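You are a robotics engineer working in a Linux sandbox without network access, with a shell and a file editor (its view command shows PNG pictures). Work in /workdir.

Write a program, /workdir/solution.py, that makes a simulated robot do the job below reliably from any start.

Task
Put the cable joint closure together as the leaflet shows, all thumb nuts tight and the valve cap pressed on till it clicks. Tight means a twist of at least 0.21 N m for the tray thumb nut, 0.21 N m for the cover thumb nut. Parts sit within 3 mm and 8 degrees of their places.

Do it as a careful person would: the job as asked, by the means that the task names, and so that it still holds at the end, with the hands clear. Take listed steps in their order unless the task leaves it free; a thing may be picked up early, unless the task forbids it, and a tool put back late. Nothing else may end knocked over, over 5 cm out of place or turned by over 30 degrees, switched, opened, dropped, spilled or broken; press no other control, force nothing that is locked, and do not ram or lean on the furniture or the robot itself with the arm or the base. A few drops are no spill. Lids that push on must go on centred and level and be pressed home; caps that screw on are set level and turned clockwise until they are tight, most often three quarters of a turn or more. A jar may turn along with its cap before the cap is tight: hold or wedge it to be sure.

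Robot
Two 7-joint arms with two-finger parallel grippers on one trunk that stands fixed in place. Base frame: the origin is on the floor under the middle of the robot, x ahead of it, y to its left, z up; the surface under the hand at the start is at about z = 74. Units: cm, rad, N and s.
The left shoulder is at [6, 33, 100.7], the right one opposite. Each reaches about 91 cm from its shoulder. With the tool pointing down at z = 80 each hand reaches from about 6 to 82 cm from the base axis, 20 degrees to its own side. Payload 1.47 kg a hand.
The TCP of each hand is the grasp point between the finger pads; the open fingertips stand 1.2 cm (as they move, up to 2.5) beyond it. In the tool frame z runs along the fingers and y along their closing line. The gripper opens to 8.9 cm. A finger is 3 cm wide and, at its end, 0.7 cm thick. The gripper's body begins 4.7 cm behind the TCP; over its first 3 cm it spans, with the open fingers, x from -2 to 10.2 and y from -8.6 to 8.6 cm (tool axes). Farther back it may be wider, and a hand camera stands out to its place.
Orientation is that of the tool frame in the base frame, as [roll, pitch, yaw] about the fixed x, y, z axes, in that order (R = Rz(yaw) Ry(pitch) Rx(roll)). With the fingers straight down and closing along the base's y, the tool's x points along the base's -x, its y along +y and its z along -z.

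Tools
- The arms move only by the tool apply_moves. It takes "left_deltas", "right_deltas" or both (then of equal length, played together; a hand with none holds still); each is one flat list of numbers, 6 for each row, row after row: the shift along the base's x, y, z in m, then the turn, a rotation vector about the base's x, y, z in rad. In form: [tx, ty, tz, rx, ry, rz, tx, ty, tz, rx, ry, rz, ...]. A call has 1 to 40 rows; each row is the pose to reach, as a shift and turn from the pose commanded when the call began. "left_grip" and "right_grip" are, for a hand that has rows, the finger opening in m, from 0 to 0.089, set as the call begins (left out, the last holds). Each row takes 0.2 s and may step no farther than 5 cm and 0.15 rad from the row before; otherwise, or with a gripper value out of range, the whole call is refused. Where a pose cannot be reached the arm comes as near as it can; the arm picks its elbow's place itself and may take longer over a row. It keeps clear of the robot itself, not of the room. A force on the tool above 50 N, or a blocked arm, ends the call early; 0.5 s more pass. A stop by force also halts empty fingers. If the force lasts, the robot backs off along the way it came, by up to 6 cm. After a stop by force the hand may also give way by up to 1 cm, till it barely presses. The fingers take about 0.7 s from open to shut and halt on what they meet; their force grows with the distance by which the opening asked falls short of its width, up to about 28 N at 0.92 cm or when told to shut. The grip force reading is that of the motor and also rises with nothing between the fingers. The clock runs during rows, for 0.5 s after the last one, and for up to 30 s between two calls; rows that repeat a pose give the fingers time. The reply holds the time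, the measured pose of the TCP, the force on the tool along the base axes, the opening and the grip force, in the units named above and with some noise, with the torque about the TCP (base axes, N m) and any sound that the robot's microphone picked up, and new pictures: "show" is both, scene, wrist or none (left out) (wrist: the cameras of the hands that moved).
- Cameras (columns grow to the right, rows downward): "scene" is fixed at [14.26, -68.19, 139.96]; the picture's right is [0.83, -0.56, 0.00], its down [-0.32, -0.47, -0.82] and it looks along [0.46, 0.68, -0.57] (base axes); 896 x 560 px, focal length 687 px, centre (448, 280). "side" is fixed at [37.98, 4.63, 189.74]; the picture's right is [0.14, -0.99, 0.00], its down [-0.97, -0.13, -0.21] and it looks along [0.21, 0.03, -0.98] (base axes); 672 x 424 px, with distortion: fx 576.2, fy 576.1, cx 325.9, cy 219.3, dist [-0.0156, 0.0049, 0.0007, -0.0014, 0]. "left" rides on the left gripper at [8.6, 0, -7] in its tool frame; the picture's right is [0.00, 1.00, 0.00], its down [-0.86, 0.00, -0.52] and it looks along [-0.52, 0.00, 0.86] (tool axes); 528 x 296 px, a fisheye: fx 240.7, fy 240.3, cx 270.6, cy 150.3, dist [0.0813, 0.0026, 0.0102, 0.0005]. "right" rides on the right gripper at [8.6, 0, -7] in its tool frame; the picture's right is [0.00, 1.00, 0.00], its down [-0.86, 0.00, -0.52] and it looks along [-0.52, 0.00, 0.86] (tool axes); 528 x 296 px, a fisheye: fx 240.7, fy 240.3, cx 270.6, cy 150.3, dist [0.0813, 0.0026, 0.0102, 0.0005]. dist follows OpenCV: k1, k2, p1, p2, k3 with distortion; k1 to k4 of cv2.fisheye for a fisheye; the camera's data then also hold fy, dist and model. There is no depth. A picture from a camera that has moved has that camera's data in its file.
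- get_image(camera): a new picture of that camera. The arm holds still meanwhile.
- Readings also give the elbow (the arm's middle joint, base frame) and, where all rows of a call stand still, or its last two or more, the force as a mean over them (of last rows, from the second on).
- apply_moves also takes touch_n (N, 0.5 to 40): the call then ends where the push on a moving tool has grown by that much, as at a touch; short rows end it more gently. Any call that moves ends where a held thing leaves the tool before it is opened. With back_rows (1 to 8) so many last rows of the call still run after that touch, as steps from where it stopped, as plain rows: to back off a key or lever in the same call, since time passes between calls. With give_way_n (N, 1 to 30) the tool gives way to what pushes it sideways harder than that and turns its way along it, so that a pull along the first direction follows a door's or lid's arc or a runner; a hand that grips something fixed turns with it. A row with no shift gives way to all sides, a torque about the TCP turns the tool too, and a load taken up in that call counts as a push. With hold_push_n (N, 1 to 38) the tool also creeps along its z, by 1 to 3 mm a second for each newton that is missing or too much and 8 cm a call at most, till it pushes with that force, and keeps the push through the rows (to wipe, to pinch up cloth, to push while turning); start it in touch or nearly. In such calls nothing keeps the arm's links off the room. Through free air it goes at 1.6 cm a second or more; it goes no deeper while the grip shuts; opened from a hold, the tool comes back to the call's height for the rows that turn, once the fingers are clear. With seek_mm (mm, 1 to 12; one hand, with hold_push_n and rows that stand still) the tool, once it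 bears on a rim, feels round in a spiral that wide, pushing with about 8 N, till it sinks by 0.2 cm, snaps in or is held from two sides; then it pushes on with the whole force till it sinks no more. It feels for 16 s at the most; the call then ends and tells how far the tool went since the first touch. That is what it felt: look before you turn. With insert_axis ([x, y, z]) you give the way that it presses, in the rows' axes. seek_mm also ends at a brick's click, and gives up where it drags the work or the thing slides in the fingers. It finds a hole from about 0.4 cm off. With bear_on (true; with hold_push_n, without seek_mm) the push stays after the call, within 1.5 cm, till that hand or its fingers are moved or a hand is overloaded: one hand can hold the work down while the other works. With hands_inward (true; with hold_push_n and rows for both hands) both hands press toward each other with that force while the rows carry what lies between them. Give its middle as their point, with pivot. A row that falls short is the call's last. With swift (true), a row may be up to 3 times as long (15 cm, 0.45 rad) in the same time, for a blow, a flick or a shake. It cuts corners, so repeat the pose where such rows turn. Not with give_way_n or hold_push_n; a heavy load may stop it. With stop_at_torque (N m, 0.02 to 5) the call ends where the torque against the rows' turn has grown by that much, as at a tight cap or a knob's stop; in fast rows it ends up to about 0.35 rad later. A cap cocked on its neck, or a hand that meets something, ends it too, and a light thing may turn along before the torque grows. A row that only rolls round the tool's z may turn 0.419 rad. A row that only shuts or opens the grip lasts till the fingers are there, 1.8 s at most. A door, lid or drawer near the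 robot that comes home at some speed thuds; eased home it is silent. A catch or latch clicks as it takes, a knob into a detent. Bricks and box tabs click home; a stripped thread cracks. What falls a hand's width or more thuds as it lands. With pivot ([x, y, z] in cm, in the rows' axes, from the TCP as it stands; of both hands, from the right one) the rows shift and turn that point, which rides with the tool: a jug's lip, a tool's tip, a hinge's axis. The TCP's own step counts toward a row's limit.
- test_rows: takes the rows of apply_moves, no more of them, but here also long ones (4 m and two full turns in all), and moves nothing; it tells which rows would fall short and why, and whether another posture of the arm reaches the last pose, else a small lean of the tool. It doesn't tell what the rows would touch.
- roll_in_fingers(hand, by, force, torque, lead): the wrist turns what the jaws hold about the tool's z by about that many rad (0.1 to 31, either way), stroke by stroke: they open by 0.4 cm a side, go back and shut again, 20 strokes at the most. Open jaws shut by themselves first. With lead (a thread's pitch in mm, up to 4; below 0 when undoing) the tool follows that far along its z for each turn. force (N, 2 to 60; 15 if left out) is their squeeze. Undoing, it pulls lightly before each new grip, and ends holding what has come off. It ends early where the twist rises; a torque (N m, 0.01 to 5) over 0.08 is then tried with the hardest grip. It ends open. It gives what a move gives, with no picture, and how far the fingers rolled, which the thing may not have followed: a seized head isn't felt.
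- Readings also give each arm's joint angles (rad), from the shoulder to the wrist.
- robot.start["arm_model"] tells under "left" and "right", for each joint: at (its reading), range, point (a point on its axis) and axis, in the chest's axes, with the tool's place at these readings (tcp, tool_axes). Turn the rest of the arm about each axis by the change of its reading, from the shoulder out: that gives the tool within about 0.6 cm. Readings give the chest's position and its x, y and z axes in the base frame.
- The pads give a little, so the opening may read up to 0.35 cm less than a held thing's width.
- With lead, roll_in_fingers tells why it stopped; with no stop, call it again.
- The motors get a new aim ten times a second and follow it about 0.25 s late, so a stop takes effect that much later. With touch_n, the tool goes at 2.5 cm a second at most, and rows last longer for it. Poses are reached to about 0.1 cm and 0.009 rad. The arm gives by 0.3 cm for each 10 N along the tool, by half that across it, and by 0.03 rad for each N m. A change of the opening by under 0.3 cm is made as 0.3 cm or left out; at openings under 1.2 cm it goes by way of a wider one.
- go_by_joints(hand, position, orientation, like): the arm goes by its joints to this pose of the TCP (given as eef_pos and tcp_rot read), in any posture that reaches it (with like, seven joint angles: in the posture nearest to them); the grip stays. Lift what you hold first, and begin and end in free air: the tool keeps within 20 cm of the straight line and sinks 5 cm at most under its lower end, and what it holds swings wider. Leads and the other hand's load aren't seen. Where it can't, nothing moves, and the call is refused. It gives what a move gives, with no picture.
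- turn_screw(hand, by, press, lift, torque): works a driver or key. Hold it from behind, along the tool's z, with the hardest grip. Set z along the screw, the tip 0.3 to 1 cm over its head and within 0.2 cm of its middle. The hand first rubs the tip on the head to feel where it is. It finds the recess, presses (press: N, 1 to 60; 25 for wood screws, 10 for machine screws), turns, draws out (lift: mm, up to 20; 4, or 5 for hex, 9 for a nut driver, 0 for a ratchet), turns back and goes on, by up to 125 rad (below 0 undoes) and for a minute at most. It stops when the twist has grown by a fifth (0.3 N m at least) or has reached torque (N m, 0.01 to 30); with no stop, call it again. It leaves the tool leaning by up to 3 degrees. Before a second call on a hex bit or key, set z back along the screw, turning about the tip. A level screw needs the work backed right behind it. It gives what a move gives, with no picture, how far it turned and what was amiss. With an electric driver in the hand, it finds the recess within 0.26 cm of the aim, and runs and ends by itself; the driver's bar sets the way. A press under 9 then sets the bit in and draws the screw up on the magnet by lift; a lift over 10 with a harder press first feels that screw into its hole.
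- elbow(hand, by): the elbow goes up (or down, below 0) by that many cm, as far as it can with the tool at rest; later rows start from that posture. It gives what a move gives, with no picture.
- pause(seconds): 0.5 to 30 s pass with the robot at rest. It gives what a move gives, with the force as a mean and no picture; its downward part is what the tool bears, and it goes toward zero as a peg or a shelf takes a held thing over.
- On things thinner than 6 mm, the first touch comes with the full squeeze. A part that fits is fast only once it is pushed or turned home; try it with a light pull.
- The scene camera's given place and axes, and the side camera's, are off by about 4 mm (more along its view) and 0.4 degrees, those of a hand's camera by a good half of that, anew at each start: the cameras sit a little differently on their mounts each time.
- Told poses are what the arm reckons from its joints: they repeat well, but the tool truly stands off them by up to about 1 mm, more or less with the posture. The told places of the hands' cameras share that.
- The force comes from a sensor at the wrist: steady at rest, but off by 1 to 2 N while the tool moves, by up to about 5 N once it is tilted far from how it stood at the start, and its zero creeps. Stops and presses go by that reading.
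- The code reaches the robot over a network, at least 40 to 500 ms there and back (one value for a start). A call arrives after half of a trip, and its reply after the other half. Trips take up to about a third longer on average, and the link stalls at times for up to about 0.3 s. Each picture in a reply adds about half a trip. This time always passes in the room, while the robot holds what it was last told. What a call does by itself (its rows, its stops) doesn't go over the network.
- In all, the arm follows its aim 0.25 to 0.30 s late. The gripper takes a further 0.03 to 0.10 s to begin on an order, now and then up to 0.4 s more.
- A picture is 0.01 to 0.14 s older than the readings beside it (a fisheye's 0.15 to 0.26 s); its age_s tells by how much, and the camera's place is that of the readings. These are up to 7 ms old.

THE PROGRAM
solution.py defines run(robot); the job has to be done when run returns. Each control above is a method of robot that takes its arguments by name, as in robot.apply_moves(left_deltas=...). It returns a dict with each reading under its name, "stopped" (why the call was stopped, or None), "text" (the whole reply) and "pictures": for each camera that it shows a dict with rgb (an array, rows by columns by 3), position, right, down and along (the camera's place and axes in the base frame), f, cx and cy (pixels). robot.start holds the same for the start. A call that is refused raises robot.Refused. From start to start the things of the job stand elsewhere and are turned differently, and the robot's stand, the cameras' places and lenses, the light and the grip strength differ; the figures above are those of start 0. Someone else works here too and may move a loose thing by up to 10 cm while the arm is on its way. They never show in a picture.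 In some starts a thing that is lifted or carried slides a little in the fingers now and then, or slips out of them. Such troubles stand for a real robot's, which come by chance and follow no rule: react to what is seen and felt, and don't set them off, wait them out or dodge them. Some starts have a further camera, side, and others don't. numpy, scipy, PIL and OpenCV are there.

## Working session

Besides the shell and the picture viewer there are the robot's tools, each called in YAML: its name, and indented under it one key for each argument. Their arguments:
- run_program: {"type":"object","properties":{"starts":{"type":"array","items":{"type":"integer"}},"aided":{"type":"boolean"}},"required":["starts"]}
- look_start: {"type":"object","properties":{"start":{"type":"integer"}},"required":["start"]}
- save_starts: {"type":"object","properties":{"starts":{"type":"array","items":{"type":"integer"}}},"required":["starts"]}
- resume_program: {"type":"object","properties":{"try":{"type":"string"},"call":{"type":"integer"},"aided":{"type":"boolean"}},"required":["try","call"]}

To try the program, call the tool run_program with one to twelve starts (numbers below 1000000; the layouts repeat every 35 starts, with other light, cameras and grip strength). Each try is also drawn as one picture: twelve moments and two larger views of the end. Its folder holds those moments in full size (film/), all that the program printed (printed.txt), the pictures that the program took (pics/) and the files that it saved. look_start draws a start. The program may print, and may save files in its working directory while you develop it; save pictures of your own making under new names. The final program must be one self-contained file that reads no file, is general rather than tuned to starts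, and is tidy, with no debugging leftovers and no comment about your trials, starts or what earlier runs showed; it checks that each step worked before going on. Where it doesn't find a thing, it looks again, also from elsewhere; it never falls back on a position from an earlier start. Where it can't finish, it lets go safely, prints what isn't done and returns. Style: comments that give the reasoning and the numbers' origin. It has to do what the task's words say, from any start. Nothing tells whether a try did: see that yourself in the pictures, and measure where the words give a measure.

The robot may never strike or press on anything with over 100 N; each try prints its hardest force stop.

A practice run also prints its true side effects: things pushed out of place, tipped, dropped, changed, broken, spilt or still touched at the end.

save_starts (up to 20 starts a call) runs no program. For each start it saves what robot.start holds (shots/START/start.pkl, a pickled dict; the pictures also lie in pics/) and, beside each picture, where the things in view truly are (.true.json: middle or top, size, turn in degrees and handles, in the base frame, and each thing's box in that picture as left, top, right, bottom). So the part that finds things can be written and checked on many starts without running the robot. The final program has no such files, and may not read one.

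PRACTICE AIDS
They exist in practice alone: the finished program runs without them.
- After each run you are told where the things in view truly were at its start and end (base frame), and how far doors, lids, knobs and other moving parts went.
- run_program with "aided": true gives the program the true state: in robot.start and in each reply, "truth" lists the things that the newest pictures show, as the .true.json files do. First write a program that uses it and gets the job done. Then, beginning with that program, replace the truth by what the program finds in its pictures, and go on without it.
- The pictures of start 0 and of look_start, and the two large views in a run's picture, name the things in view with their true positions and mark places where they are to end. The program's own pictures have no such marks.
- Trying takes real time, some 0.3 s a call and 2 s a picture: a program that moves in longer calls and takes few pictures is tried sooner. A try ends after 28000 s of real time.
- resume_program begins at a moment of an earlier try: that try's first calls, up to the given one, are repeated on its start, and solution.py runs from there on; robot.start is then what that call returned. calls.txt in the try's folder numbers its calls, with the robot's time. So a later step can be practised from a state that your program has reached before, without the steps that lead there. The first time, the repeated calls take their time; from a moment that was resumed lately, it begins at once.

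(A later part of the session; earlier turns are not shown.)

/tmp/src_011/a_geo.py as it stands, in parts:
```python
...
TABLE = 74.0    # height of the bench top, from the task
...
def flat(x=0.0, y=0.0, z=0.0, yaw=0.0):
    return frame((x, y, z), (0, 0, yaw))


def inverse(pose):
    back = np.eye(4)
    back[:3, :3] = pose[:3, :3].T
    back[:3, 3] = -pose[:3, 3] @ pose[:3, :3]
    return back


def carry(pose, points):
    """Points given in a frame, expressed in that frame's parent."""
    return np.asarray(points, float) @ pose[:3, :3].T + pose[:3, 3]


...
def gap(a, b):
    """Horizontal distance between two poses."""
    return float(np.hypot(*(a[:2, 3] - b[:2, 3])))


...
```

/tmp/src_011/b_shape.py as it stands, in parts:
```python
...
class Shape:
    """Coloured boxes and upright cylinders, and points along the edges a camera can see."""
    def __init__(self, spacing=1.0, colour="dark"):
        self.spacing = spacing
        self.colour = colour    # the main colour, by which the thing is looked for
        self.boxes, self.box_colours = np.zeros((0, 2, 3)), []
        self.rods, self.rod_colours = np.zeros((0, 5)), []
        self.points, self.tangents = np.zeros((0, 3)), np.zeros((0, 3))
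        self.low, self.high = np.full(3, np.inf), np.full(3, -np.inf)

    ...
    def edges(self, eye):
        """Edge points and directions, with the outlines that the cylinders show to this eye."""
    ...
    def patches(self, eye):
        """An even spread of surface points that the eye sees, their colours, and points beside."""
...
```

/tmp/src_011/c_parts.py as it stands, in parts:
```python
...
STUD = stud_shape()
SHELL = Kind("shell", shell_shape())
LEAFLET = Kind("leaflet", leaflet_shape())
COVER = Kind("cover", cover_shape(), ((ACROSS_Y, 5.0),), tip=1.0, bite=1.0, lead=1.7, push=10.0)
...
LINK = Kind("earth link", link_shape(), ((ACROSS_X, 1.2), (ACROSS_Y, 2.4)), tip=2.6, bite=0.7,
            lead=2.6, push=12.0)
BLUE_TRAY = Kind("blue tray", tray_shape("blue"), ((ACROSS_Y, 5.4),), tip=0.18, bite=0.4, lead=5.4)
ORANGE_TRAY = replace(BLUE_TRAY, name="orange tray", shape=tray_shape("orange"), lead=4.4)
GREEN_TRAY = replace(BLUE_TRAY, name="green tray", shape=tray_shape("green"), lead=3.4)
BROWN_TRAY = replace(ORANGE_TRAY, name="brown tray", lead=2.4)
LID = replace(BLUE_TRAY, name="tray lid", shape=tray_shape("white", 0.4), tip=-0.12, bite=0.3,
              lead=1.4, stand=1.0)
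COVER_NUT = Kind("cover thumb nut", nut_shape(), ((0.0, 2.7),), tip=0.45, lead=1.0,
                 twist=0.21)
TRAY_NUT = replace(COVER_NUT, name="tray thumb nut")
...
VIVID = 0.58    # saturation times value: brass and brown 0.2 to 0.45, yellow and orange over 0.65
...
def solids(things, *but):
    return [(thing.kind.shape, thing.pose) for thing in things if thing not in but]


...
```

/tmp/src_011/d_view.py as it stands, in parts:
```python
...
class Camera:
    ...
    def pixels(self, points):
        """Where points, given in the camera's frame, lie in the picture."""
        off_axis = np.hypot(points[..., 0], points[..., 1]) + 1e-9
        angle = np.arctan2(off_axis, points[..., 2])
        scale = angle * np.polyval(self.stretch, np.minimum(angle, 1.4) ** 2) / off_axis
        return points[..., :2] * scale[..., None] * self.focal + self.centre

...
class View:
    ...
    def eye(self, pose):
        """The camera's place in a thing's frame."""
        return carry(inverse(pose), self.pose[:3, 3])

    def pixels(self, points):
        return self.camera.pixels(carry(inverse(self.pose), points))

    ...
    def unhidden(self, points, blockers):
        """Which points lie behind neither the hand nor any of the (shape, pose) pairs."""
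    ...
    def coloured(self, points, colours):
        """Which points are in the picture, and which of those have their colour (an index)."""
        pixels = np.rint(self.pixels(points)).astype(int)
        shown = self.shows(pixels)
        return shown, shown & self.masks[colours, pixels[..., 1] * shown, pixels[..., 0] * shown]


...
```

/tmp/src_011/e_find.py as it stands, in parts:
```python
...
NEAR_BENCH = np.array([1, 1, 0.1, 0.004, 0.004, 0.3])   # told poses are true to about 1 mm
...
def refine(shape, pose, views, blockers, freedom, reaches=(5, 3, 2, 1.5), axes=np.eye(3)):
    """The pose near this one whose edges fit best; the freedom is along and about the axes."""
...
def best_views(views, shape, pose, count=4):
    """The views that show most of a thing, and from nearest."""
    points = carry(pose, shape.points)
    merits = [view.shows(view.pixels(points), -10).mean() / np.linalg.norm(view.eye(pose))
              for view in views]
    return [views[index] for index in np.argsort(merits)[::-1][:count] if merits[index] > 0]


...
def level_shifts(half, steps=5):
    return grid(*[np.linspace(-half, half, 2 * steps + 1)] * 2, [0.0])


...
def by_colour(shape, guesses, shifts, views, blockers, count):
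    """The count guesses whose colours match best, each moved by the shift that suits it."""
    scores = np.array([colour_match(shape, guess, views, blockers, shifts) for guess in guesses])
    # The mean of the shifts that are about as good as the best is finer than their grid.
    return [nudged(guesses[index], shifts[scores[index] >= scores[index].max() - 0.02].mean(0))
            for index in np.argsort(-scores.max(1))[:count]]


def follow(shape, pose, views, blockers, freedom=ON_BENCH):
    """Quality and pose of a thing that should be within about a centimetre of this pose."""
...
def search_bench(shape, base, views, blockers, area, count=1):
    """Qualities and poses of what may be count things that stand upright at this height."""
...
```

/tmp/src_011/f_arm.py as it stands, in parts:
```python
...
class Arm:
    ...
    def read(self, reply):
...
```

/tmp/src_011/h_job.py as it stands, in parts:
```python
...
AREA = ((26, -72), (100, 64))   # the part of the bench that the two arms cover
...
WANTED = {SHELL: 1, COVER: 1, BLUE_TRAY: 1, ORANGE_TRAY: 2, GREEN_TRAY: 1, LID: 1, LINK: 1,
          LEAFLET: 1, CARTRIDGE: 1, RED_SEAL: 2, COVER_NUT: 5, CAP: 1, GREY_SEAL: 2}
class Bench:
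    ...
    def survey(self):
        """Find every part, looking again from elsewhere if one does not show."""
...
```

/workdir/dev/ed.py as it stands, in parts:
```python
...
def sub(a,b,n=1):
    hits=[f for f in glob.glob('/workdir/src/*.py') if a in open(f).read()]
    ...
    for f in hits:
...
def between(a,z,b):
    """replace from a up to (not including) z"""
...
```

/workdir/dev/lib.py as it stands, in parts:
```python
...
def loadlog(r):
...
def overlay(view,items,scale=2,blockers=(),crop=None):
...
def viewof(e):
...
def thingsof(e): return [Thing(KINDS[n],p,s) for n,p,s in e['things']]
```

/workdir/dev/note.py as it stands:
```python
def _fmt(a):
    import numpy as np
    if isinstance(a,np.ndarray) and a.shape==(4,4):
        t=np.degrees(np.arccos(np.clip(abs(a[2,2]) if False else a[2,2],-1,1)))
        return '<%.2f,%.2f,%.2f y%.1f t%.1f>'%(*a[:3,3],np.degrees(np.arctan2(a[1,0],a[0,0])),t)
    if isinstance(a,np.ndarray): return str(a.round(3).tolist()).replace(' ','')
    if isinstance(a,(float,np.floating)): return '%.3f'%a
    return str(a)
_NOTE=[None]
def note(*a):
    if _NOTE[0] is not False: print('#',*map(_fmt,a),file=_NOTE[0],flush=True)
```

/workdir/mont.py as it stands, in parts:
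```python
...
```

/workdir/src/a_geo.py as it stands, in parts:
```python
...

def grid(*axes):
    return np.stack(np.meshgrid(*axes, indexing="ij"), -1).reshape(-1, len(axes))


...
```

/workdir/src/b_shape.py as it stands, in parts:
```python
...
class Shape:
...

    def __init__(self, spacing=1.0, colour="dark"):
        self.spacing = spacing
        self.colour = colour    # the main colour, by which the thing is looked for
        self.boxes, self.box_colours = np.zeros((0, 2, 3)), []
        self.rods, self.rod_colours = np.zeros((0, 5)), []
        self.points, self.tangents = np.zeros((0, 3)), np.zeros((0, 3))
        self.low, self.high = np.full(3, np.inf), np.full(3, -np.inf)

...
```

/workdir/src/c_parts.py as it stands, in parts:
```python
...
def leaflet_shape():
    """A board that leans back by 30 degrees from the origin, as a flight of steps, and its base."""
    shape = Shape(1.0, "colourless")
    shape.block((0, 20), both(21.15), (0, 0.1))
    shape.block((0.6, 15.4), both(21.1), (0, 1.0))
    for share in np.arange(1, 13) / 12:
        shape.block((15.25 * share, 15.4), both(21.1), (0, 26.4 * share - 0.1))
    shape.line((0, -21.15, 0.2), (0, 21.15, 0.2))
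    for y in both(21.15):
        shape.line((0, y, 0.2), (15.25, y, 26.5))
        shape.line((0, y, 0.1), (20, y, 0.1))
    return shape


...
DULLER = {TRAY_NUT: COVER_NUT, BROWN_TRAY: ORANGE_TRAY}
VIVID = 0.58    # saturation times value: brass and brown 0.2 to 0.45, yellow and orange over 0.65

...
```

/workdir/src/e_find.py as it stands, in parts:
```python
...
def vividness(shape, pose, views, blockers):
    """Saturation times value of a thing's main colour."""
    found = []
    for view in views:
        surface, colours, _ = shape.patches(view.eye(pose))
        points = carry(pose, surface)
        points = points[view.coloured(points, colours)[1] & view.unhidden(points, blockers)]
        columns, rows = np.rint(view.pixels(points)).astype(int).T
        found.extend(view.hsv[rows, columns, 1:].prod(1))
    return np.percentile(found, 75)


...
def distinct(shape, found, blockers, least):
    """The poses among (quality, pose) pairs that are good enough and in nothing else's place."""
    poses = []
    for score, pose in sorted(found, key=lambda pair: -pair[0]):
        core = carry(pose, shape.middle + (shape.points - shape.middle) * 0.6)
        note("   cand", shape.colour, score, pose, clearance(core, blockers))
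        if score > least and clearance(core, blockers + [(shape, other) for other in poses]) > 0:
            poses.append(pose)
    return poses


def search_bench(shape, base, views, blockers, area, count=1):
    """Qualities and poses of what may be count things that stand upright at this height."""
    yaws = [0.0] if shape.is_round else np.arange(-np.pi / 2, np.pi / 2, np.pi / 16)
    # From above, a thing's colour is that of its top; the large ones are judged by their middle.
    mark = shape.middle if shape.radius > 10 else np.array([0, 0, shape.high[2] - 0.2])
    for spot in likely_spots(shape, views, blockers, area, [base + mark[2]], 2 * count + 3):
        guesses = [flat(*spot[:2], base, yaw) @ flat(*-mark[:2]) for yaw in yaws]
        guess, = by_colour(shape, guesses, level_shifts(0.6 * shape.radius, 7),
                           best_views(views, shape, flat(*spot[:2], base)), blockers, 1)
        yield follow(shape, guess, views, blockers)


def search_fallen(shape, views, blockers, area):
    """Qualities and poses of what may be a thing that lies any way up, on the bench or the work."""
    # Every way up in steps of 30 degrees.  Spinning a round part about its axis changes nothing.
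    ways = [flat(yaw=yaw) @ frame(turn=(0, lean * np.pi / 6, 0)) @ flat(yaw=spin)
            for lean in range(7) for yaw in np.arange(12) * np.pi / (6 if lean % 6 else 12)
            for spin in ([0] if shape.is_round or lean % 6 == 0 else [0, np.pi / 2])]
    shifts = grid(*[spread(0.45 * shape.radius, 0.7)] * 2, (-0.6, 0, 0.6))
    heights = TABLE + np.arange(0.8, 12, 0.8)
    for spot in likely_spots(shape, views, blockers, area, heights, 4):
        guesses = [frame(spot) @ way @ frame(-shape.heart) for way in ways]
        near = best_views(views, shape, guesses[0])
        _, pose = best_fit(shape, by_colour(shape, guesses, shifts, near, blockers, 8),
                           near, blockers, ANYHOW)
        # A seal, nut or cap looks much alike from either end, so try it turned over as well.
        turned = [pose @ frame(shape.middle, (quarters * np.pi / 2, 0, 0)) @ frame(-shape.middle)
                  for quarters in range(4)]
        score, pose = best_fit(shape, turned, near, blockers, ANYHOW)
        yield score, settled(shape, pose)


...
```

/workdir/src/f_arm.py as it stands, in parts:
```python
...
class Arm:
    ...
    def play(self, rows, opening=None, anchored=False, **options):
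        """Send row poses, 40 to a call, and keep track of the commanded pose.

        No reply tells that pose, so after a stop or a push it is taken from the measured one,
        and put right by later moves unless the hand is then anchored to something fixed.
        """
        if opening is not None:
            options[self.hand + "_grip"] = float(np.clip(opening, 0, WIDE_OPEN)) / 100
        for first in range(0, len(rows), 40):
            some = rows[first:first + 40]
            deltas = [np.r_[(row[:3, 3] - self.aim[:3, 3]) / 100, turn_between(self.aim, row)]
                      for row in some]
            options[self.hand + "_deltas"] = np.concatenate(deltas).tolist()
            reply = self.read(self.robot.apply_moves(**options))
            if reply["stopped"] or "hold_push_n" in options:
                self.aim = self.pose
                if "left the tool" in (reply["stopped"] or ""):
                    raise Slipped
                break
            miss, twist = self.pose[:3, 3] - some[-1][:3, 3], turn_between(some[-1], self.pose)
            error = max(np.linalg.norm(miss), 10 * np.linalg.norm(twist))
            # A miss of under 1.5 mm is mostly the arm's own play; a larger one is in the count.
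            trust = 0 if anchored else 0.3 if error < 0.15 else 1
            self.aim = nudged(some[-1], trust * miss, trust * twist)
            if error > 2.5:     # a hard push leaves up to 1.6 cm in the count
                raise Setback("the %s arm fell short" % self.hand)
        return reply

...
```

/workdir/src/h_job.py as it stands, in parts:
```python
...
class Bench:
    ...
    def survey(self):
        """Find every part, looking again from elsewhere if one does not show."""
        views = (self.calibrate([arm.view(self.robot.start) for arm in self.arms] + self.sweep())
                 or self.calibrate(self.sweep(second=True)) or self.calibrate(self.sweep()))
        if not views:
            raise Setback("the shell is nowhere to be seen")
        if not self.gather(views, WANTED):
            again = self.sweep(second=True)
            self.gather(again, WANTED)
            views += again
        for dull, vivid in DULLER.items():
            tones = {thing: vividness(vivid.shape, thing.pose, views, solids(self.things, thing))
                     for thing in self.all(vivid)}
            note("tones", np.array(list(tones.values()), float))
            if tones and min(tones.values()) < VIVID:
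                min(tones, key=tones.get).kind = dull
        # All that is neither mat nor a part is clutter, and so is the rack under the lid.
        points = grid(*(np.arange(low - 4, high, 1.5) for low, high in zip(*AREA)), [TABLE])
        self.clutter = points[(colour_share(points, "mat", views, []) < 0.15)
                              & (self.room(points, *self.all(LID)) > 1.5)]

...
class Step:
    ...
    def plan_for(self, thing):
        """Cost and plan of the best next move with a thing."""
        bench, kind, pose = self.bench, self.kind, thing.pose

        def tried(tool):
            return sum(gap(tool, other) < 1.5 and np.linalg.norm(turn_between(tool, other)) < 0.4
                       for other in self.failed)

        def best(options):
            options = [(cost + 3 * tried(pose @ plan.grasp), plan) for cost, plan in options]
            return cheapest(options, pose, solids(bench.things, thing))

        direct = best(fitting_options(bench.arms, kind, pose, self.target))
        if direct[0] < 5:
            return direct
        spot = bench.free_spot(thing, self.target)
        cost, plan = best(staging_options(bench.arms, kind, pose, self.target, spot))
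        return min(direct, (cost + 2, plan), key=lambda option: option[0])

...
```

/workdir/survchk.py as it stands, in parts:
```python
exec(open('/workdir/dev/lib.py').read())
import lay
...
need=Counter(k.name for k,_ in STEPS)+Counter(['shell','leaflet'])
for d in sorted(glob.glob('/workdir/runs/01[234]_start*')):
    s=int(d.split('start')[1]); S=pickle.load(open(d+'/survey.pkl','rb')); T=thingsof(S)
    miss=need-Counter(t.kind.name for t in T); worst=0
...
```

```bash
cd /workdir; cat > /tmp/t.py <<'E'
exec(open('/workdir/dev/lib.py').read())
def hsvs(shape,pose,views,blockers):
    found=[]
    for view in views:
        surface, colours, _ = shape.patches(view.eye(pose))
        points = carry(pose, surface)
        points = points[view.coloured(points, colours)[1] & view.unhidden(points, blockers)]
        columns, rows = np.rint(view.pixels(points)).astype(int).T
        found.extend(view.hsv[rows, columns])
    return np.array(found)
for d in sorted(glob.glob('/workdir/runs/01[234]_start*')):
    r=d.split('/')[-1]; L=[e for e in loadlog(r) if e['cam'] in('left','right')]
    for e in L: e['cams']=L[-1]['cams']
    V=[viewof(e) for e in L]; T=thingsof(pickle.load(open(d+'/survey.pkl','rb')))
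    out=r[-3:]
    for ks in ((TRAY_NUT,COVER_NUT),(BROWN_TRAY,ORANGE_TRAY)):
        R=[]
        for t in T:
            if t.kind in ks:
                f=hsvs(t.kind.shape,t.pose,V,solids(T,t)); R.append((np.percentile(f[:,1]*f[:,2],75),np.median(f[:,0]),np.percentile(f[:,1],75),np.percentile(f[:,2],75)))
        R.sort(); out+=' | '+' / '.join('%.2f h%.0f s%.2f v%.2f'%x for x in R[:2])
    print(out)
E
python3 /tmp/t.py
```

```text
175 | 0.43 h46 s0.56 v0.82 / 0.78 h47 s0.76 v1.08 | 0.25 h20 s0.44 v0.72 / 0.77 h20 s0.73 v1.11
176 | 0.47 h45 s0.61 v0.80 / 0.82 h48 s0.78 v1.12 | 0.24 h22 s0.43 v0.69 / 0.81 h22 s0.75 v1.14
177 | 0.48 h46 s0.60 v0.83 / 0.78 h49 s0.79 v1.02 | 0.26 h22 s0.43 v0.69 / 0.78 h22 s0.74 v1.11
178 | 0.44 h47 s0.58 v0.81 / 0.80 h50 s0.78 v1.08 | 0.24 h22 s0.45 v0.61 / 0.77 h23 s0.73 v1.11
179 | 0.44 h50 s0.53 v0.90 / 0.78 h49 s0.77 v1.06 | 0.27 h22 s0.47 v0.73 / 0.77 h22 s0.72 v1.09
180 | 0.42 h47 s0.55 v0.77 / 0.75 h49 s0.78 v1.01 | 0.22 h22 s0.42 v0.62 / 0.72 h22 s0.71 v1.04
181 | 0.46 h46 s0.57 v0.88 / 0.77 h49 s0.73 v1.13 | 0.23 h21 s0.43 v0.66 / 0.77 h22 s0.71 v1.13
182 | 0.42 h48 s0.57 v0.80 / 0.79 h51 s0.75 v1.16 | 0.27 h22 s0.45 v0.72 / 0.73 h23 s0.73 v1.06
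183 | 0.49 h45 s0.60 v0.84 / 0.78 h49 s0.73 v1.11 | 0.27 h22 s0.45 v0.72 / 0.79 h22 s0.74 v1.09
184 | 0.55 h45 s0.60 v0.97 / 0.80 h48 s0.81 v1.04 | 0.28 h22 s0.47 v0.72 / 0.81 h21 s0.74 v1.13
185 | 0.46 h46 s0.59 v0.86 / 0.80 h49 s0.75 v1.14 | 0.27 h22 s0.43 v0.73 / 0.75 h22 s0.73 v1.08
186 | 0.44 h46 s0.60 v0.76 / 0.79 h49 s0.78 v1.12 | 0.27 h22 s0.47 v0.73 / 0.77 h22 s0.75 v1.10
187 | 0.50 h44 s0.61 v0.85 / 0.81 h47 s0.75 v1.15 | 0.26 h21 s0.44 v0.71 / 0.80 h21 s0.74 v1.13
188 | 0.39 h51 s0.53 v0.99 / 0.76 h50 s0.80 v0.98 | 0.25 h22 s0.45 v0.70 / 0.74 h23 s0.72 v1.08
189 | 0.47 h45 s0.60 v0.90 / 0.77 h50 s0.76 v1.12 | 0.26 h22 s0.45 v0.70 / 0.73 h23 s0.71 v1.08
190 | 0.46 h44 s0.61 v0.79 / 0.82 h48 s0.76 v1.16 | 0.27 h21 s0.45 v0.73 / 0.79 h20 s0.75 v1.12
191 | 0.52 h45 s0.60 v0.91 / 0.83 h48 s0.79 v1.15 | 0.25 h22 s0.44 v0.70 / 0.81 h22 s0.76 v1.15
192 | 0.46 h48 s0.58 v0.87 / 0.74 h53 s0.71 v1.10 | 0.25 h22 s0.45 v0.70 / 0.73 h24 s0.72 v1.06
193 | 0.43 h46 s0.58 v0.78 / 0.83 h49 s0.78 v1.14 | 0.26 h22 s0.47 v0.69 / 0.73 h22 s0.73 v1.05
194 | 0.49 h46 s0.60 v0.87 / 0.78 h49 s0.78 v1.04 | 0.24 h22 s0.40 v0.71 / 0.80 h22 s0.74 v1.12
195 | 0.47 h46 s0.59 v0.82 / 0.84 h50 s0.76 v1.17 | 0.25 h22 s0.45 v0.69 / 0.75 h22 s0.72 v1.10
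196 | 0.43 h45 s0.59 v0.80 / 0.82 h48 s0.77 v1.17 | 0.25 h21 s0.45 v0.68 / 0.80 h21 s0.73 v1.13
197 | 0.49 h44 s0.60 v0.86 / 0.84 h48 s0.78 v1.15 | 0.25 h22 s0.42 v0.68 / 0.81 h22 s0.75 v1.11
198 | 0.52 h45 s0.60 v0.89 / 0.81 h48 s0.75 v1.09 | 0.24 h21 s0.41 v0.67 / 0.75 h22 s0.73 v1.11
199 | 0.57 h44 s0.61 v0.99 / 0.80 h48 s0.79 v1.07 | 0.24 h22 s0.46 v0.64 / 0.83 h21 s0.75 v1.15
200 | 0.49 h44 s0.60 v0.83 / 0.86 h48 s0.79 v1.14 | 0.26 h22 s0.44 v0.70 / 0.81 h22 s0.74 v1.15
201 | 0.48 h45 s0.58 v0.83 / 0.76 h48 s0.73 v1.13 | 0.25 h21 s0.40 v0.71 / 0.75 h21 s0.72 v1.14
202 | 0.45 h48 s0.57 v0.91 / 0.80 h49 s0.77 v1.10 | 0.25 h21 s0.41 v0.68 / 0.78 h23 s0.73 v1.12
203 | 0.45 h46 s0.57 v0.82 / 0.75 h48 s0.79 v1.01 | 0.24 h22 s0.43 v0.71 / 0.77 h21 s0.72 v1.11
204 | 0.48 h45 s0.60 v0.92 / 0.81 h48 s0.78 v1.10 | 0.24 h23 s0.43 v0.65 / 0.79 h22 s0.74 v1.11
205 | 0.48 h46 s0.60 v0.83 / 0.83 h49 s0.78 v1.10 | 0.25 h22 s0.46 v0.65 / 0.78 h22 s0.74 v1.12
206 | 0.47 h45 s0.60 v0.83 / 0.78 h49 s0.81 v1.04 | 0.27 h22 s0.46 v0.69 / 0.74 h22 s0.74 v1.08
207 | 0.62 h45 s0.58 v1.18 / 0.85 h48 s0.79 v1.14 | 0.27 h21 s0.45 v0.71 / 0.82 h21 s0.74 v1.16
208 | 0.50 h45 s0.59 v0.94 / 0.81 h48 s0.76 v1.10 | 0.27 h22 s0.45 v0.71 / 0.72 h22 s0.71 v1.10
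209 | 0.45 h45 s0.60 v0.78 / 0.81 h48 s0.77 v1.12 | 0.25 h21 s0.43 v0.69 / 0.80 h21 s0.76 v1.14
```

```bash
cd /workdir; for r in 014_start201 013_start198 014_start205; do grep -A6 'search leaflet' runs/$r/trace.txt | grep colourless | cut -c1-90; echo; done; cat > /tmp/t.py <<'E'
exec(open('/workdir/dev/lib.py').read())
ims=[]
for r in ('014_start201','013_start198'):
    L=[e for e in loadlog(r) if e['cam'] in('left','right')]
    for e in L: e['cams']=L[-1]['cams']
    V=[viewof(e) for e in L]
    ims+=[V[i].rgb[...,::-1].astype(np.uint8) for i in (3,4,8)]
cv2.imwrite('v/a.png',np.vstack([np.hstack(ims[:3]),np.hstack(ims[3:])]))
E
python3 /tmp/t.py
```

```text
#    cand colourless 0.498 <103.60,68.88,74.00 y78.7 t0.0> 3.000
#    cand colourless 0.411 <82.66,-6.76,74.00 y11.4 t0.0> 3.000
#    cand colourless 0.389 <82.07,-5.90,74.00 y9.4 t0.0> 3.000
#    cand colourless 0.361 <79.88,-57.91,74.00 y-90.7 t0.0> 3.000
#    cand colourless 0.291 <77.69,-55.12,74.00 y-74.6 t0.0> 3.000

#    cand colourless 0.392 <96.76,3.47,74.00 y-67.6 t0.0> 3.000
#    cand colourless 0.267 <-0.10,4.12,74.00 y1.5 t0.0> 3.000
#    cand colourless 0.255 <73.59,-51.20,74.00 y-89.8 t0.0> 3.000
#    cand colourless 0.226 <75.65,-50.75,74.00 y-92.0 t0.0> 3.000
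#    cand colourless 0.194 <39.78,21.45,74.00 y-32.9 t0.0> -0.080
#    cand colourless 0.811 <78.10,1.11,74.00 y0.0 t0.0> 3.000
#    cand colourless 0.762 <78.07,1.37,74.00 y-0.0 t0.0> 3.000
#    cand colourless 0.139 <69.86,8.77,74.00 y66.8 t0.0> 2.091
#    cand colourless 0.132 <33.29,-1.62,74.00 y80.9 t0.0> -0.020
#    cand colourless 0.024 <80.14,-72.83,74.00 y78.7 t0.0> 3.000

#    cand colourless 0.445 <99.14,-0.32,74.00 y-85.3 t0.0> 3.000
#    cand colourless 0.354 <77.60,6.75,74.00 y-9.8 t0.0> 3.000
#    cand colourless 0.309 <-0.10,11.13,74.00 y1.3 t0.0> 3.000
#    cand colourless 0.251 <74.53,-52.62,74.00 y-86.7 t0.0> 3.000
#    cand colourless 0.212 <78.44,-51.51,74.00 y-88.7 t0.0> 3.000
#    cand colourless 0.636 <78.28,-0.12,74.00 y1.8 t0.0> 3.000
#    cand colourless 0.515 <53.07,-51.98,74.00 y-90.1 t0.0> 3.000
#    cand colourless 0.457 <83.02,-52.12,74.00 y-90.5 t0.0> 3.000
#    cand colourless 0.224 <77.70,22.82,74.00 y10.7 t0.0> 2.320
#    cand colourless 0.163 <60.58,-13.08,74.00 y67.7 t0.0> -0.157
```

View /workdir/v/a.png

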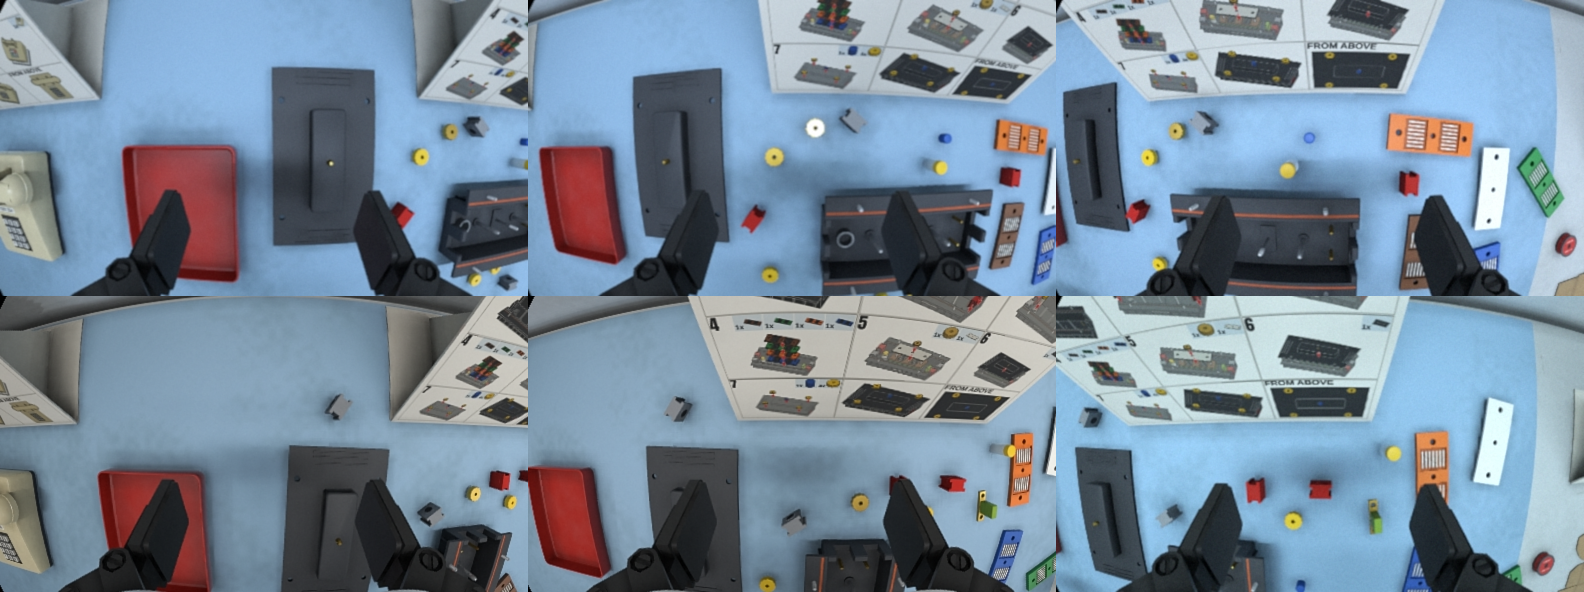

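```bash
cd /workdir; cat dev/ed.py; cat > /tmp/e.py <<'E'
exec(open('/workdir/dev/ed.py').read())
# --- leaflet search
sub('''    def __init__(self, spacing=1.0, colour="dark"):
        self.spacing = spacing
        self.colour = colour    # the main colour, by which the thing is looked for
''','''    def __init__(self, spacing=1.0, colour="dark", swing=np.pi / 2):
        self.spacing = spacing  # between the edge points
        self.colour = colour    # the main colour, by which the thing is looked for
        self.swing = swing      # how far it may stand turned, either way
''')
sub('''Shape(1.0, "colourless")''','''Shape(1.0, "colourless", swing=0.35)    # it faces its reader''')
sub('''np.arange(-np.pi / 2, np.pi / 2, np.pi / 16)''','''np.arange(-8, 8) / 8 * shape.swing''')
sub('''        guess, = by_colour(shape, guesses, level_shifts(0.6 * shape.radius, 7),
                           best_views(views, shape, flat(*spot[:2], base)), blockers, 1)
        yield follow(shape, guess, views, blockers)
''','''        near = best_views(views, shape, flat(*spot[:2], base))
        for half, keep in ((0.6, 6), (0.1, 1)):
            shifts = level_shifts(half * shape.radius, 7)
            guesses = by_colour(shape, guesses, shifts, near, blockers, keep)
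        yield follow(shape, guesses[0], views, blockers)
''')
# --- tones
sub('''    """Saturation times value of a thing's main colour."""''','''    """The saturation of a thing's colour; the upper quartile leaves out glare and blurred rims."""''')
sub('''view.hsv[rows, columns, 1:].prod(1))''','''view.hsv[rows, columns, 1])''')
between('VIVID = 0.58','\n','VIVID = 0.665   # saturation: brown and brass have 0.4 to 0.62, orange and yellow over 0.7')
sub('''            if tones and min(tones.values()) < VIVID:''','''            if len(tones) == WANTED[vivid] or min(tones.values(), default=1) < VIVID:''')
E
python3 /tmp/e.py; grep -n "VIVID =" src/*.py; cat > /tmp/t.py <<'E'
exec(open('/workdir/dev/lib.py').read())
_NOTE[0]=False
for d in sorted(glob.glob('/workdir/runs/01[234]_start*'))[int(sys.argv[1])::2]:
    r=d.split('/')[-1]; L=[e for e in loadlog(r) if e['cam'] in('left','right')]
    for e in L: e['cams']=L[-1]['cams']
    V=[viewof(e) for e in L[:16]]; T=thingsof(pickle.load(open(d+'/survey.pkl','rb')))
    bl=solids([t for t in T if t.kind in (SHELL,COVER,BLUE_TRAY,ORANGE_TRAY,GREEN_TRAY,BROWN_TRAY,LID,LINK)])
    t0=time.time(); F=sorted(search_bench(LEAFLET.shape,TABLE,V,bl,AREA),key=lambda x:-x[0])
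    G=sorted(search_bench(SHELL.shape,TABLE,V[:10],[],AREA),key=lambda x:-x[0])
    print(r[-3:],'%.2f'%F[0][0],_fmt(F[0][1]),*['%.2f'%f[0] for f in F[1:3] if gap(f[1],F[0][1])>1.5],'| shell %.2f %.2f'%(G[0][0],gap(G[0][1],T[0].pose)),flush=True)
    pickle.dump(F[0][1],open(d+'/leaf.pkl','wb'))
E
export OMP_NUM_THREADS=1; (python3 /tmp/t.py 0 >/tmp/o0 & python3 /tmp/t.py 1 >/tmp/o1; wait); sort /tmp/o0 /tmp/o1 | sed 's/,74.00//; s/ t0.0//'
```

```text
import glob
def sub(a,b,n=1):
    hits=[f for f in glob.glob('/workdir/src/*.py') if a in open(f).read()]
    c=sum(open(f).read().count(a) for f in hits)
    if c==0 or (n and c!=n): print('!! EDIT FAILED',c,a[:70].replace('\n','|')); return
    for f in hits:
        s=open(f).read().replace(a,b); open(f,'w').write(s)
def between(a,z,b):
    """replace from a up to (not including) z"""
    hits=[f for f in glob.glob('/workdir/src/*.py') if a in open(f).read()]
    if len(hits)!=1: print('!! EDIT FAILED',len(hits),a[:70]); return
    s=open(hits[0]).read(); i=s.index(a); j=s.index(z,i+len(a)) if z else len(s); open(hits[0],'w').write(s[:i]+b+s[j:])
src/c_parts.py:170:VIVID = 0.665   # saturation: brown and brass have 0.4 to 0.62, orange and yellow over 0.7
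175 0.65 <83.73,11.00 y0.7> 0.49 0.30 | shell 0.70 0.46
176 0.76 <78.98,-3.99 y-1.4> 0.32 | shell 0.77 0.27
177 0.79 <78.14,-1.82 y-1.7> 0.32 | shell 0.79 0.07
178 0.74 <77.65,5.62 y-2.5> 0.30 | shell 0.77 0.03
179 0.78 <78.67,5.83 y-1.7> 0.28 | shell 0.74 0.13
180 0.79 <74.59,1.32 y3.4> 0.32 0.30 | shell 0.72 0.07
181 0.69 <76.85,4.21 y-2.9> 0.34 | shell 0.68 0.26
182 0.73 <78.39,-8.94 y0.2> 0.34 0.29 | shell 0.72 0.08
183 0.70 <77.88,11.13 y-0.3> 0.34 | shell 0.73 0.16
184 0.73 <78.36,6.28 y-0.1> 0.31 | shell 0.71 0.25
185 0.76 <78.21,-9.20 y0.2> 0.50 | shell 0.79 0.16
186 0.50 <83.01,-10.09 y4.4> 0.34 0.34 | shell 0.64 0.18
187 0.72 <77.11,-3.66 y-1.8> 0.31 | shell 0.67 0.43
188 0.70 <77.51,-0.45 y4.8> 0.29 | shell 0.69 0.08
189 0.73 <83.28,2.06 y2.1> 0.32 | shell 0.66 0.13
190 0.53 <78.03,10.09 y1.9> 0.41 | shell 0.57 0.45
191 0.72 <78.98,-0.12 y-1.0> 0.30 | shell 0.75 0.04
192 0.78 <77.91,8.63 y1.2> 0.38 | shell 0.71 0.29
193 0.71 <83.47,-4.69 y0.5> | shell 0.71 0.32
194 0.81 <78.42,4.53 y0.2> 0.26 | shell 0.75 0.04
195 0.80 <78.86,2.24 y-1.0> 0.26 | shell 0.69 0.17
196 0.72 <83.49,-9.32 y1.1> 0.34 0.24 | shell 0.70 0.19
197 0.76 <78.11,-9.16 y0.2> 0.31 | shell 0.68 0.26
198 0.80 <78.21,1.06 y0.1> 0.30 0.28 | shell 0.85 0.02
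199 0.78 <79.23,-4.49 y0.9> 0.35 0.29 | shell 0.67 0.06
200 0.68 <78.55,4.26 y-2.8> 0.30 | shell 0.67 0.12
201 0.74 <83.03,-3.92 y0.7> 0.32 | shell 0.70 0.03
202 0.72 <78.12,-9.11 y-0.0> 0.28 | shell 0.68 0.21
203 0.74 <78.47,-3.91 y-0.1> 0.36 0.30 | shell 0.63 0.12
204 0.68 <78.66,-9.16 y-0.2> 0.28 0.23 | shell 0.71 0.11
205 0.79 <78.18,0.96 y0.0> 0.29 | shell 0.84 0.02
206 0.73 <78.35,5.98 y0.4> 0.44 | shell 0.66 0.35
207 0.71 <78.50,-0.71 y-0.1> 0.29 | shell 0.69 0.40
208 0.73 <84.49,4.41 y-1.7> 0.35 | shell 0.77 0.22
209 0.70 <78.01,-9.82 y-0.3> 0.34 0.26 | shell 0.71 0.36
```

```bash
cd /workdir; cat > /tmp/e.py <<'E'
exec(open('/workdir/dev/ed.py').read())
sub('''        yield follow(shape, guesses[0], views, blockers)
''','''        pose = guesses[0]
        for _ in range(1 + int(shape.radius / 8)):  # colours place a large thing only roughly
            score, pose = follow(shape, pose, views, blockers)
        yield score, pose
''')
E
python3 /tmp/e.py; export OMP_NUM_THREADS=1; (python3 /tmp/t.py 0 >/tmp/o0 & python3 /tmp/t.py 1 >/tmp/o1; wait); sort /tmp/o0 /tmp/o1 | sed 's/,74.00//; s/ t0.0//' | awk '{print $1,$2,$3,$4,$(NF-1),$NF}' | paste - - 
```

```text
175 0.66 <83.74,10.99 y0.7> 0.70 0.46	176 0.75 <78.98,-4.00 y-1.4> 0.77 0.27
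177 0.79 <78.15,-1.82 y-1.7> 0.79 0.07	178 0.74 <77.64,5.62 y-2.5> 0.77 0.02
179 0.78 <78.67,5.83 y-1.7> 0.72 0.04	180 0.79 <74.59,1.32 y3.4> 0.72 0.06
181 0.76 <77.11,3.84 y-1.3> 0.68 0.26	182 0.66 <78.56,-9.45 y1.4> 0.77 0.06
183 0.70 <77.88,11.11 y-0.3> 0.73 0.16	184 0.73 <78.36,6.28 y-0.1> 0.71 0.25
185 0.73 <78.40,-9.33 y0.8> 0.80 0.16	186 0.51 <82.95,-10.03 y4.5> 0.65 0.15
187 0.72 <77.11,-3.66 y-1.9> 0.67 0.44	188 0.70 <77.51,-0.45 y4.8> 0.69 0.07
189 0.73 <83.28,2.06 y2.1> 0.71 0.36	190 0.63 <78.62,10.24 y0.3> 0.63 0.51
191 0.71 <79.17,-0.21 y0.4> 0.75 0.04	192 0.78 <77.96,8.57 y1.4> 0.71 0.30
193 0.71 <83.47,-4.69 y0.5> 0.72 0.35	194 0.81 <78.40,4.54 y0.1> 0.75 0.04
195 0.80 <78.86,2.24 y-1.0> 0.74 0.09	196 0.72 <83.49,-9.32 y1.1> 0.71 0.15
197 0.75 <78.12,-9.18 y0.2> 0.71 0.12	198 0.80 <78.21,1.06 y0.1> 0.85 0.02
199 0.78 <79.23,-4.49 y0.9> 0.67 0.09	200 0.68 <78.55,4.26 y-2.8> 0.76 0.21
201 0.74 <83.03,-3.92 y0.7> 0.70 0.03	202 0.71 <78.49,-9.19 y0.9> 0.68 0.21
203 0.78 <78.52,-3.93 y-0.0> 0.65 0.28	204 0.75 <78.98,-9.14 y-0.7> 0.71 0.11
205 0.79 <78.19,0.96 y0.0> 0.84 0.02	206 0.69 <78.47,5.98 y0.6> 0.74 0.14
207 0.71 <78.50,-0.71 y-0.0> 0.69 0.46	208 0.74 <84.42,4.30 y-1.3> 0.77 0.22
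209 0.70 <78.17,-9.85 y-0.5> 0.71 0.36	
```

```bash
cd /workdir; cat > /tmp/e.py <<'E'
exec(open('/workdir/dev/ed.py').read())
between('''        for half, keep in ((0.6, 6), (0.1, 1)):''','''

def search_fallen''','''        # Colours place a large thing only roughly, so more of its guesses go on to the edges.
        for half, keep in ((0.6, 6), (0.1, 1 + int(shape.radius / 6))):
            shifts = level_shifts(half * shape.radius, 7)
            guesses = by_colour(shape, guesses, shifts, near, blockers, keep)
        yield max((follow(shape, guess, views, blockers) for guess in guesses), key=first)
''')
sub('''def grid(*axes):''','''def first(pair):
    return pair[0]


def grid(*axes):''')
sub('key=lambda option: option[0]','key=first',0)
sub('sorted(found, key=lambda pair: -pair[0])','sorted(found, key=first, reverse=True)')
sub('''for first in range(0, len(rows), 40):
            some = rows[first:first + 40]''','''for start in range(0, len(rows), 40):
            some = rows[start:start + 40]''')
E
python3 /tmp/e.py; export OMP_NUM_THREADS=1; (python3 /tmp/t.py 0 >/tmp/o0 & python3 /tmp/t.py 1 >/tmp/o1; wait); sort /tmp/o0 /tmp/o1 | sed 's/,74.00//; s/ t0.0//' | awk '{print $1,$2,$3,$4,$(NF-1)}' | paste - - - 
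```

```text
175 0.68 <83.33,11.01 y-0.2> 0.70	176 0.76 <78.98,-3.99 y-1.4> 0.77	177 0.79 <78.15,-1.82 y-1.7> 0.79
178 0.75 <77.66,5.63 y-2.6> 0.77	179 0.78 <78.67,5.82 y-1.7> 0.74	180 0.79 <74.59,1.32 y3.4> 0.72
181 0.77 <77.11,3.84 y-1.3> 0.68	182 0.73 <78.39,-8.94 y0.2> 0.74	183 0.70 <77.88,11.13 y-0.3> 0.73
184 0.73 <78.36,6.28 y-0.1> 0.71	185 0.76 <78.23,-9.23 y0.3> 0.79	186 0.70 <83.80,-9.14 y1.1> 0.64
187 0.72 <77.11,-3.66 y-1.8> 0.67	188 0.70 <77.20,-0.41 y4.0> 0.69	189 0.74 <83.49,2.33 y1.1> 0.66
190 0.66 <78.49,11.32 y0.1> 0.57	191 0.72 <78.98,-0.12 y-1.0> 0.75	192 0.78 <77.91,8.63 y1.2> 0.71
193 0.72 <83.52,-4.77 y0.7> 0.71	194 0.81 <78.42,4.53 y0.2> 0.75	195 0.80 <78.86,2.24 y-1.0> 0.69
196 0.72 <83.49,-9.32 y1.1> 0.70	197 0.76 <78.11,-9.16 y0.2> 0.68	198 0.81 <78.22,1.19 y0.2> 0.85
199 0.78 <79.23,-4.49 y0.9> 0.67	200 0.72 <78.33,4.25 y-2.3> 0.67	201 0.74 <83.03,-3.92 y0.7> 0.70
202 0.72 <78.12,-9.11 y-0.0> 0.68	203 0.76 <78.45,-4.00 y0.3> 0.63	204 0.71 <78.82,-9.03 y-1.3> 0.71
205 0.79 <78.18,0.96 y0.0> 0.84	206 0.73 <78.35,5.98 y0.4> 0.67	207 0.71 <78.50,-0.71 y-0.1> 0.69
208 0.73 <84.49,4.41 y-1.7> 0.77	209 0.70 <78.17,-9.84 y-0.5> 0.71	
```

```bash
cd /workdir; cat > /tmp/t2.py <<'E'
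exec(open('/workdir/dev/lib.py').read())
_NOTE[0]=False; ims=[]
for r in ('011_start140','011_start141','011_start142'):
    L=loadlog(r)
    for i,e in enumerate(L):
        if e.get('kind')!='cover thumb nut' or e['cam'] not in('left','right'): continue
        v=viewof(e); T=thingsof(e); cov=[t for t in T if t.kind is COVER][0]
        if gap(v.tool,e['goal'])>0.5 or e['goal'][2,3]<80 or abs(v.tool[2,3]-89.7)>1.2: continue
        s,cp=follow(COVER.shape,cov.pose,[v],solids(T,cov),NEAR_BENCH)
        if s<.5: continue
        goal=cp@inverse(cov.pose)@e['goal']; R=v.tool[:3,:3]
        if e['holding']:
            held=v.tool@inverse(e['grasp']); bl=[(COVER_NUT.shape,held)]
            g=refine(STUD,goal,[v],bl,np.array([0.1,0.1,0,0,0,0]),(3,2,1.5))
            print(r[-3:],e['call'],e['cam'],'stud',g[:3,3].round(2),'cover',goal[:3,3].round(2),'toolxy',((g-goal)[:3,3]@R)[:2].round(2))
            ims.append(overlay(v,[(STUD,g)],7,bl,crop=200))
        else:
            g=refine(COVER_NUT.shape,goal,[v],[],np.array([1,1,0,0,0,0]))
            print(r[-3:],e['call'],e['cam'],' nut',g[:3,3].round(2),'cover',goal[:3,3].round(2),'toolxy',((g-goal)[:3,3]@R)[:2].round(2))
cv2.imwrite('v/a.png',np.vstack([np.hstack(ims[:5]),np.hstack(ims[5:10])]))
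E
python3 /tmp/t2.py
```

```text
140 305 left stud [52.04 21.87 80.45] cover [52.06 21.84 80.45] toolxy [ 0.01 -0.03]
141 218 left stud [49.43  4.91 80.45] cover [49.45  4.85 80.45] toolxy [ 0.01 -0.06]
141 247 left  nut [49.34  4.84 80.47] cover [49.41  4.79 80.47] toolxy [-0.08 -0.03]
141 254 right stud [ 62.57 -13.02  80.47] cover [ 62.64 -13.03  80.47] toolxy [ 0.01 -0.07]
141 285 right  nut [ 62.49 -13.02  80.47] cover [ 62.56 -13.1   80.47] toolxy [-0.06 -0.09]
141 292 left stud [ 49.33 -13.09  80.44] cover [ 49.35 -13.19  80.44] toolxy [-0.  -0.1]
141 319 left  nut [ 49.02 -13.08  80.44] cover [ 49.1  -13.16  80.44] toolxy [-0.11 -0.03]
141 325 left stud [62.58  4.74 80.47] cover [62.66  4.65 80.47] toolxy [ 0.   -0.12]
141 329 left stud [63.53  6.07 80.44] cover [63.6   5.97 80.44] toolxy [ 0.02 -0.12]
142 198 left stud [49.24  4.58 80.44] cover [49.24  4.59 80.44] toolxy [-0.01  0.01]
142 225 left  nut [49.2   4.55 80.47] cover [49.18  4.52 80.47] toolxy [ 0.01 -0.03]
142 265 right stud [ 62.43 -13.46  80.52] cover [ 62.49 -13.43  80.52] toolxy [-0.03 -0.06]
142 291 right  nut [ 62.45 -13.45  80.47] cover [ 62.47 -13.46  80.47] toolxy [-0.02 -0.02]
142 298 right stud [ 49.23 -13.5   80.51] cover [ 49.29 -13.49  80.51] toolxy [-0.01 -0.05]
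142 308 right stud [ 49.29 -13.57  80.51] cover [ 49.32 -13.55  80.51] toolxy [-0.03 -0.03]
142 339 right  nut [ 49.22 -13.56  80.5 ] cover [ 49.23 -13.62  80.5 ] toolxy [ 0.01 -0.06]
142 345 right stud [62.33  4.48 80.47] cover [62.33  4.48 80.47] toolxy [ 0.01 -0.  ]
142 375 right  nut [62.34  4.53 80.51] cover [62.38  4.54 80.51] toolxy [-0.04 -0.01]
```

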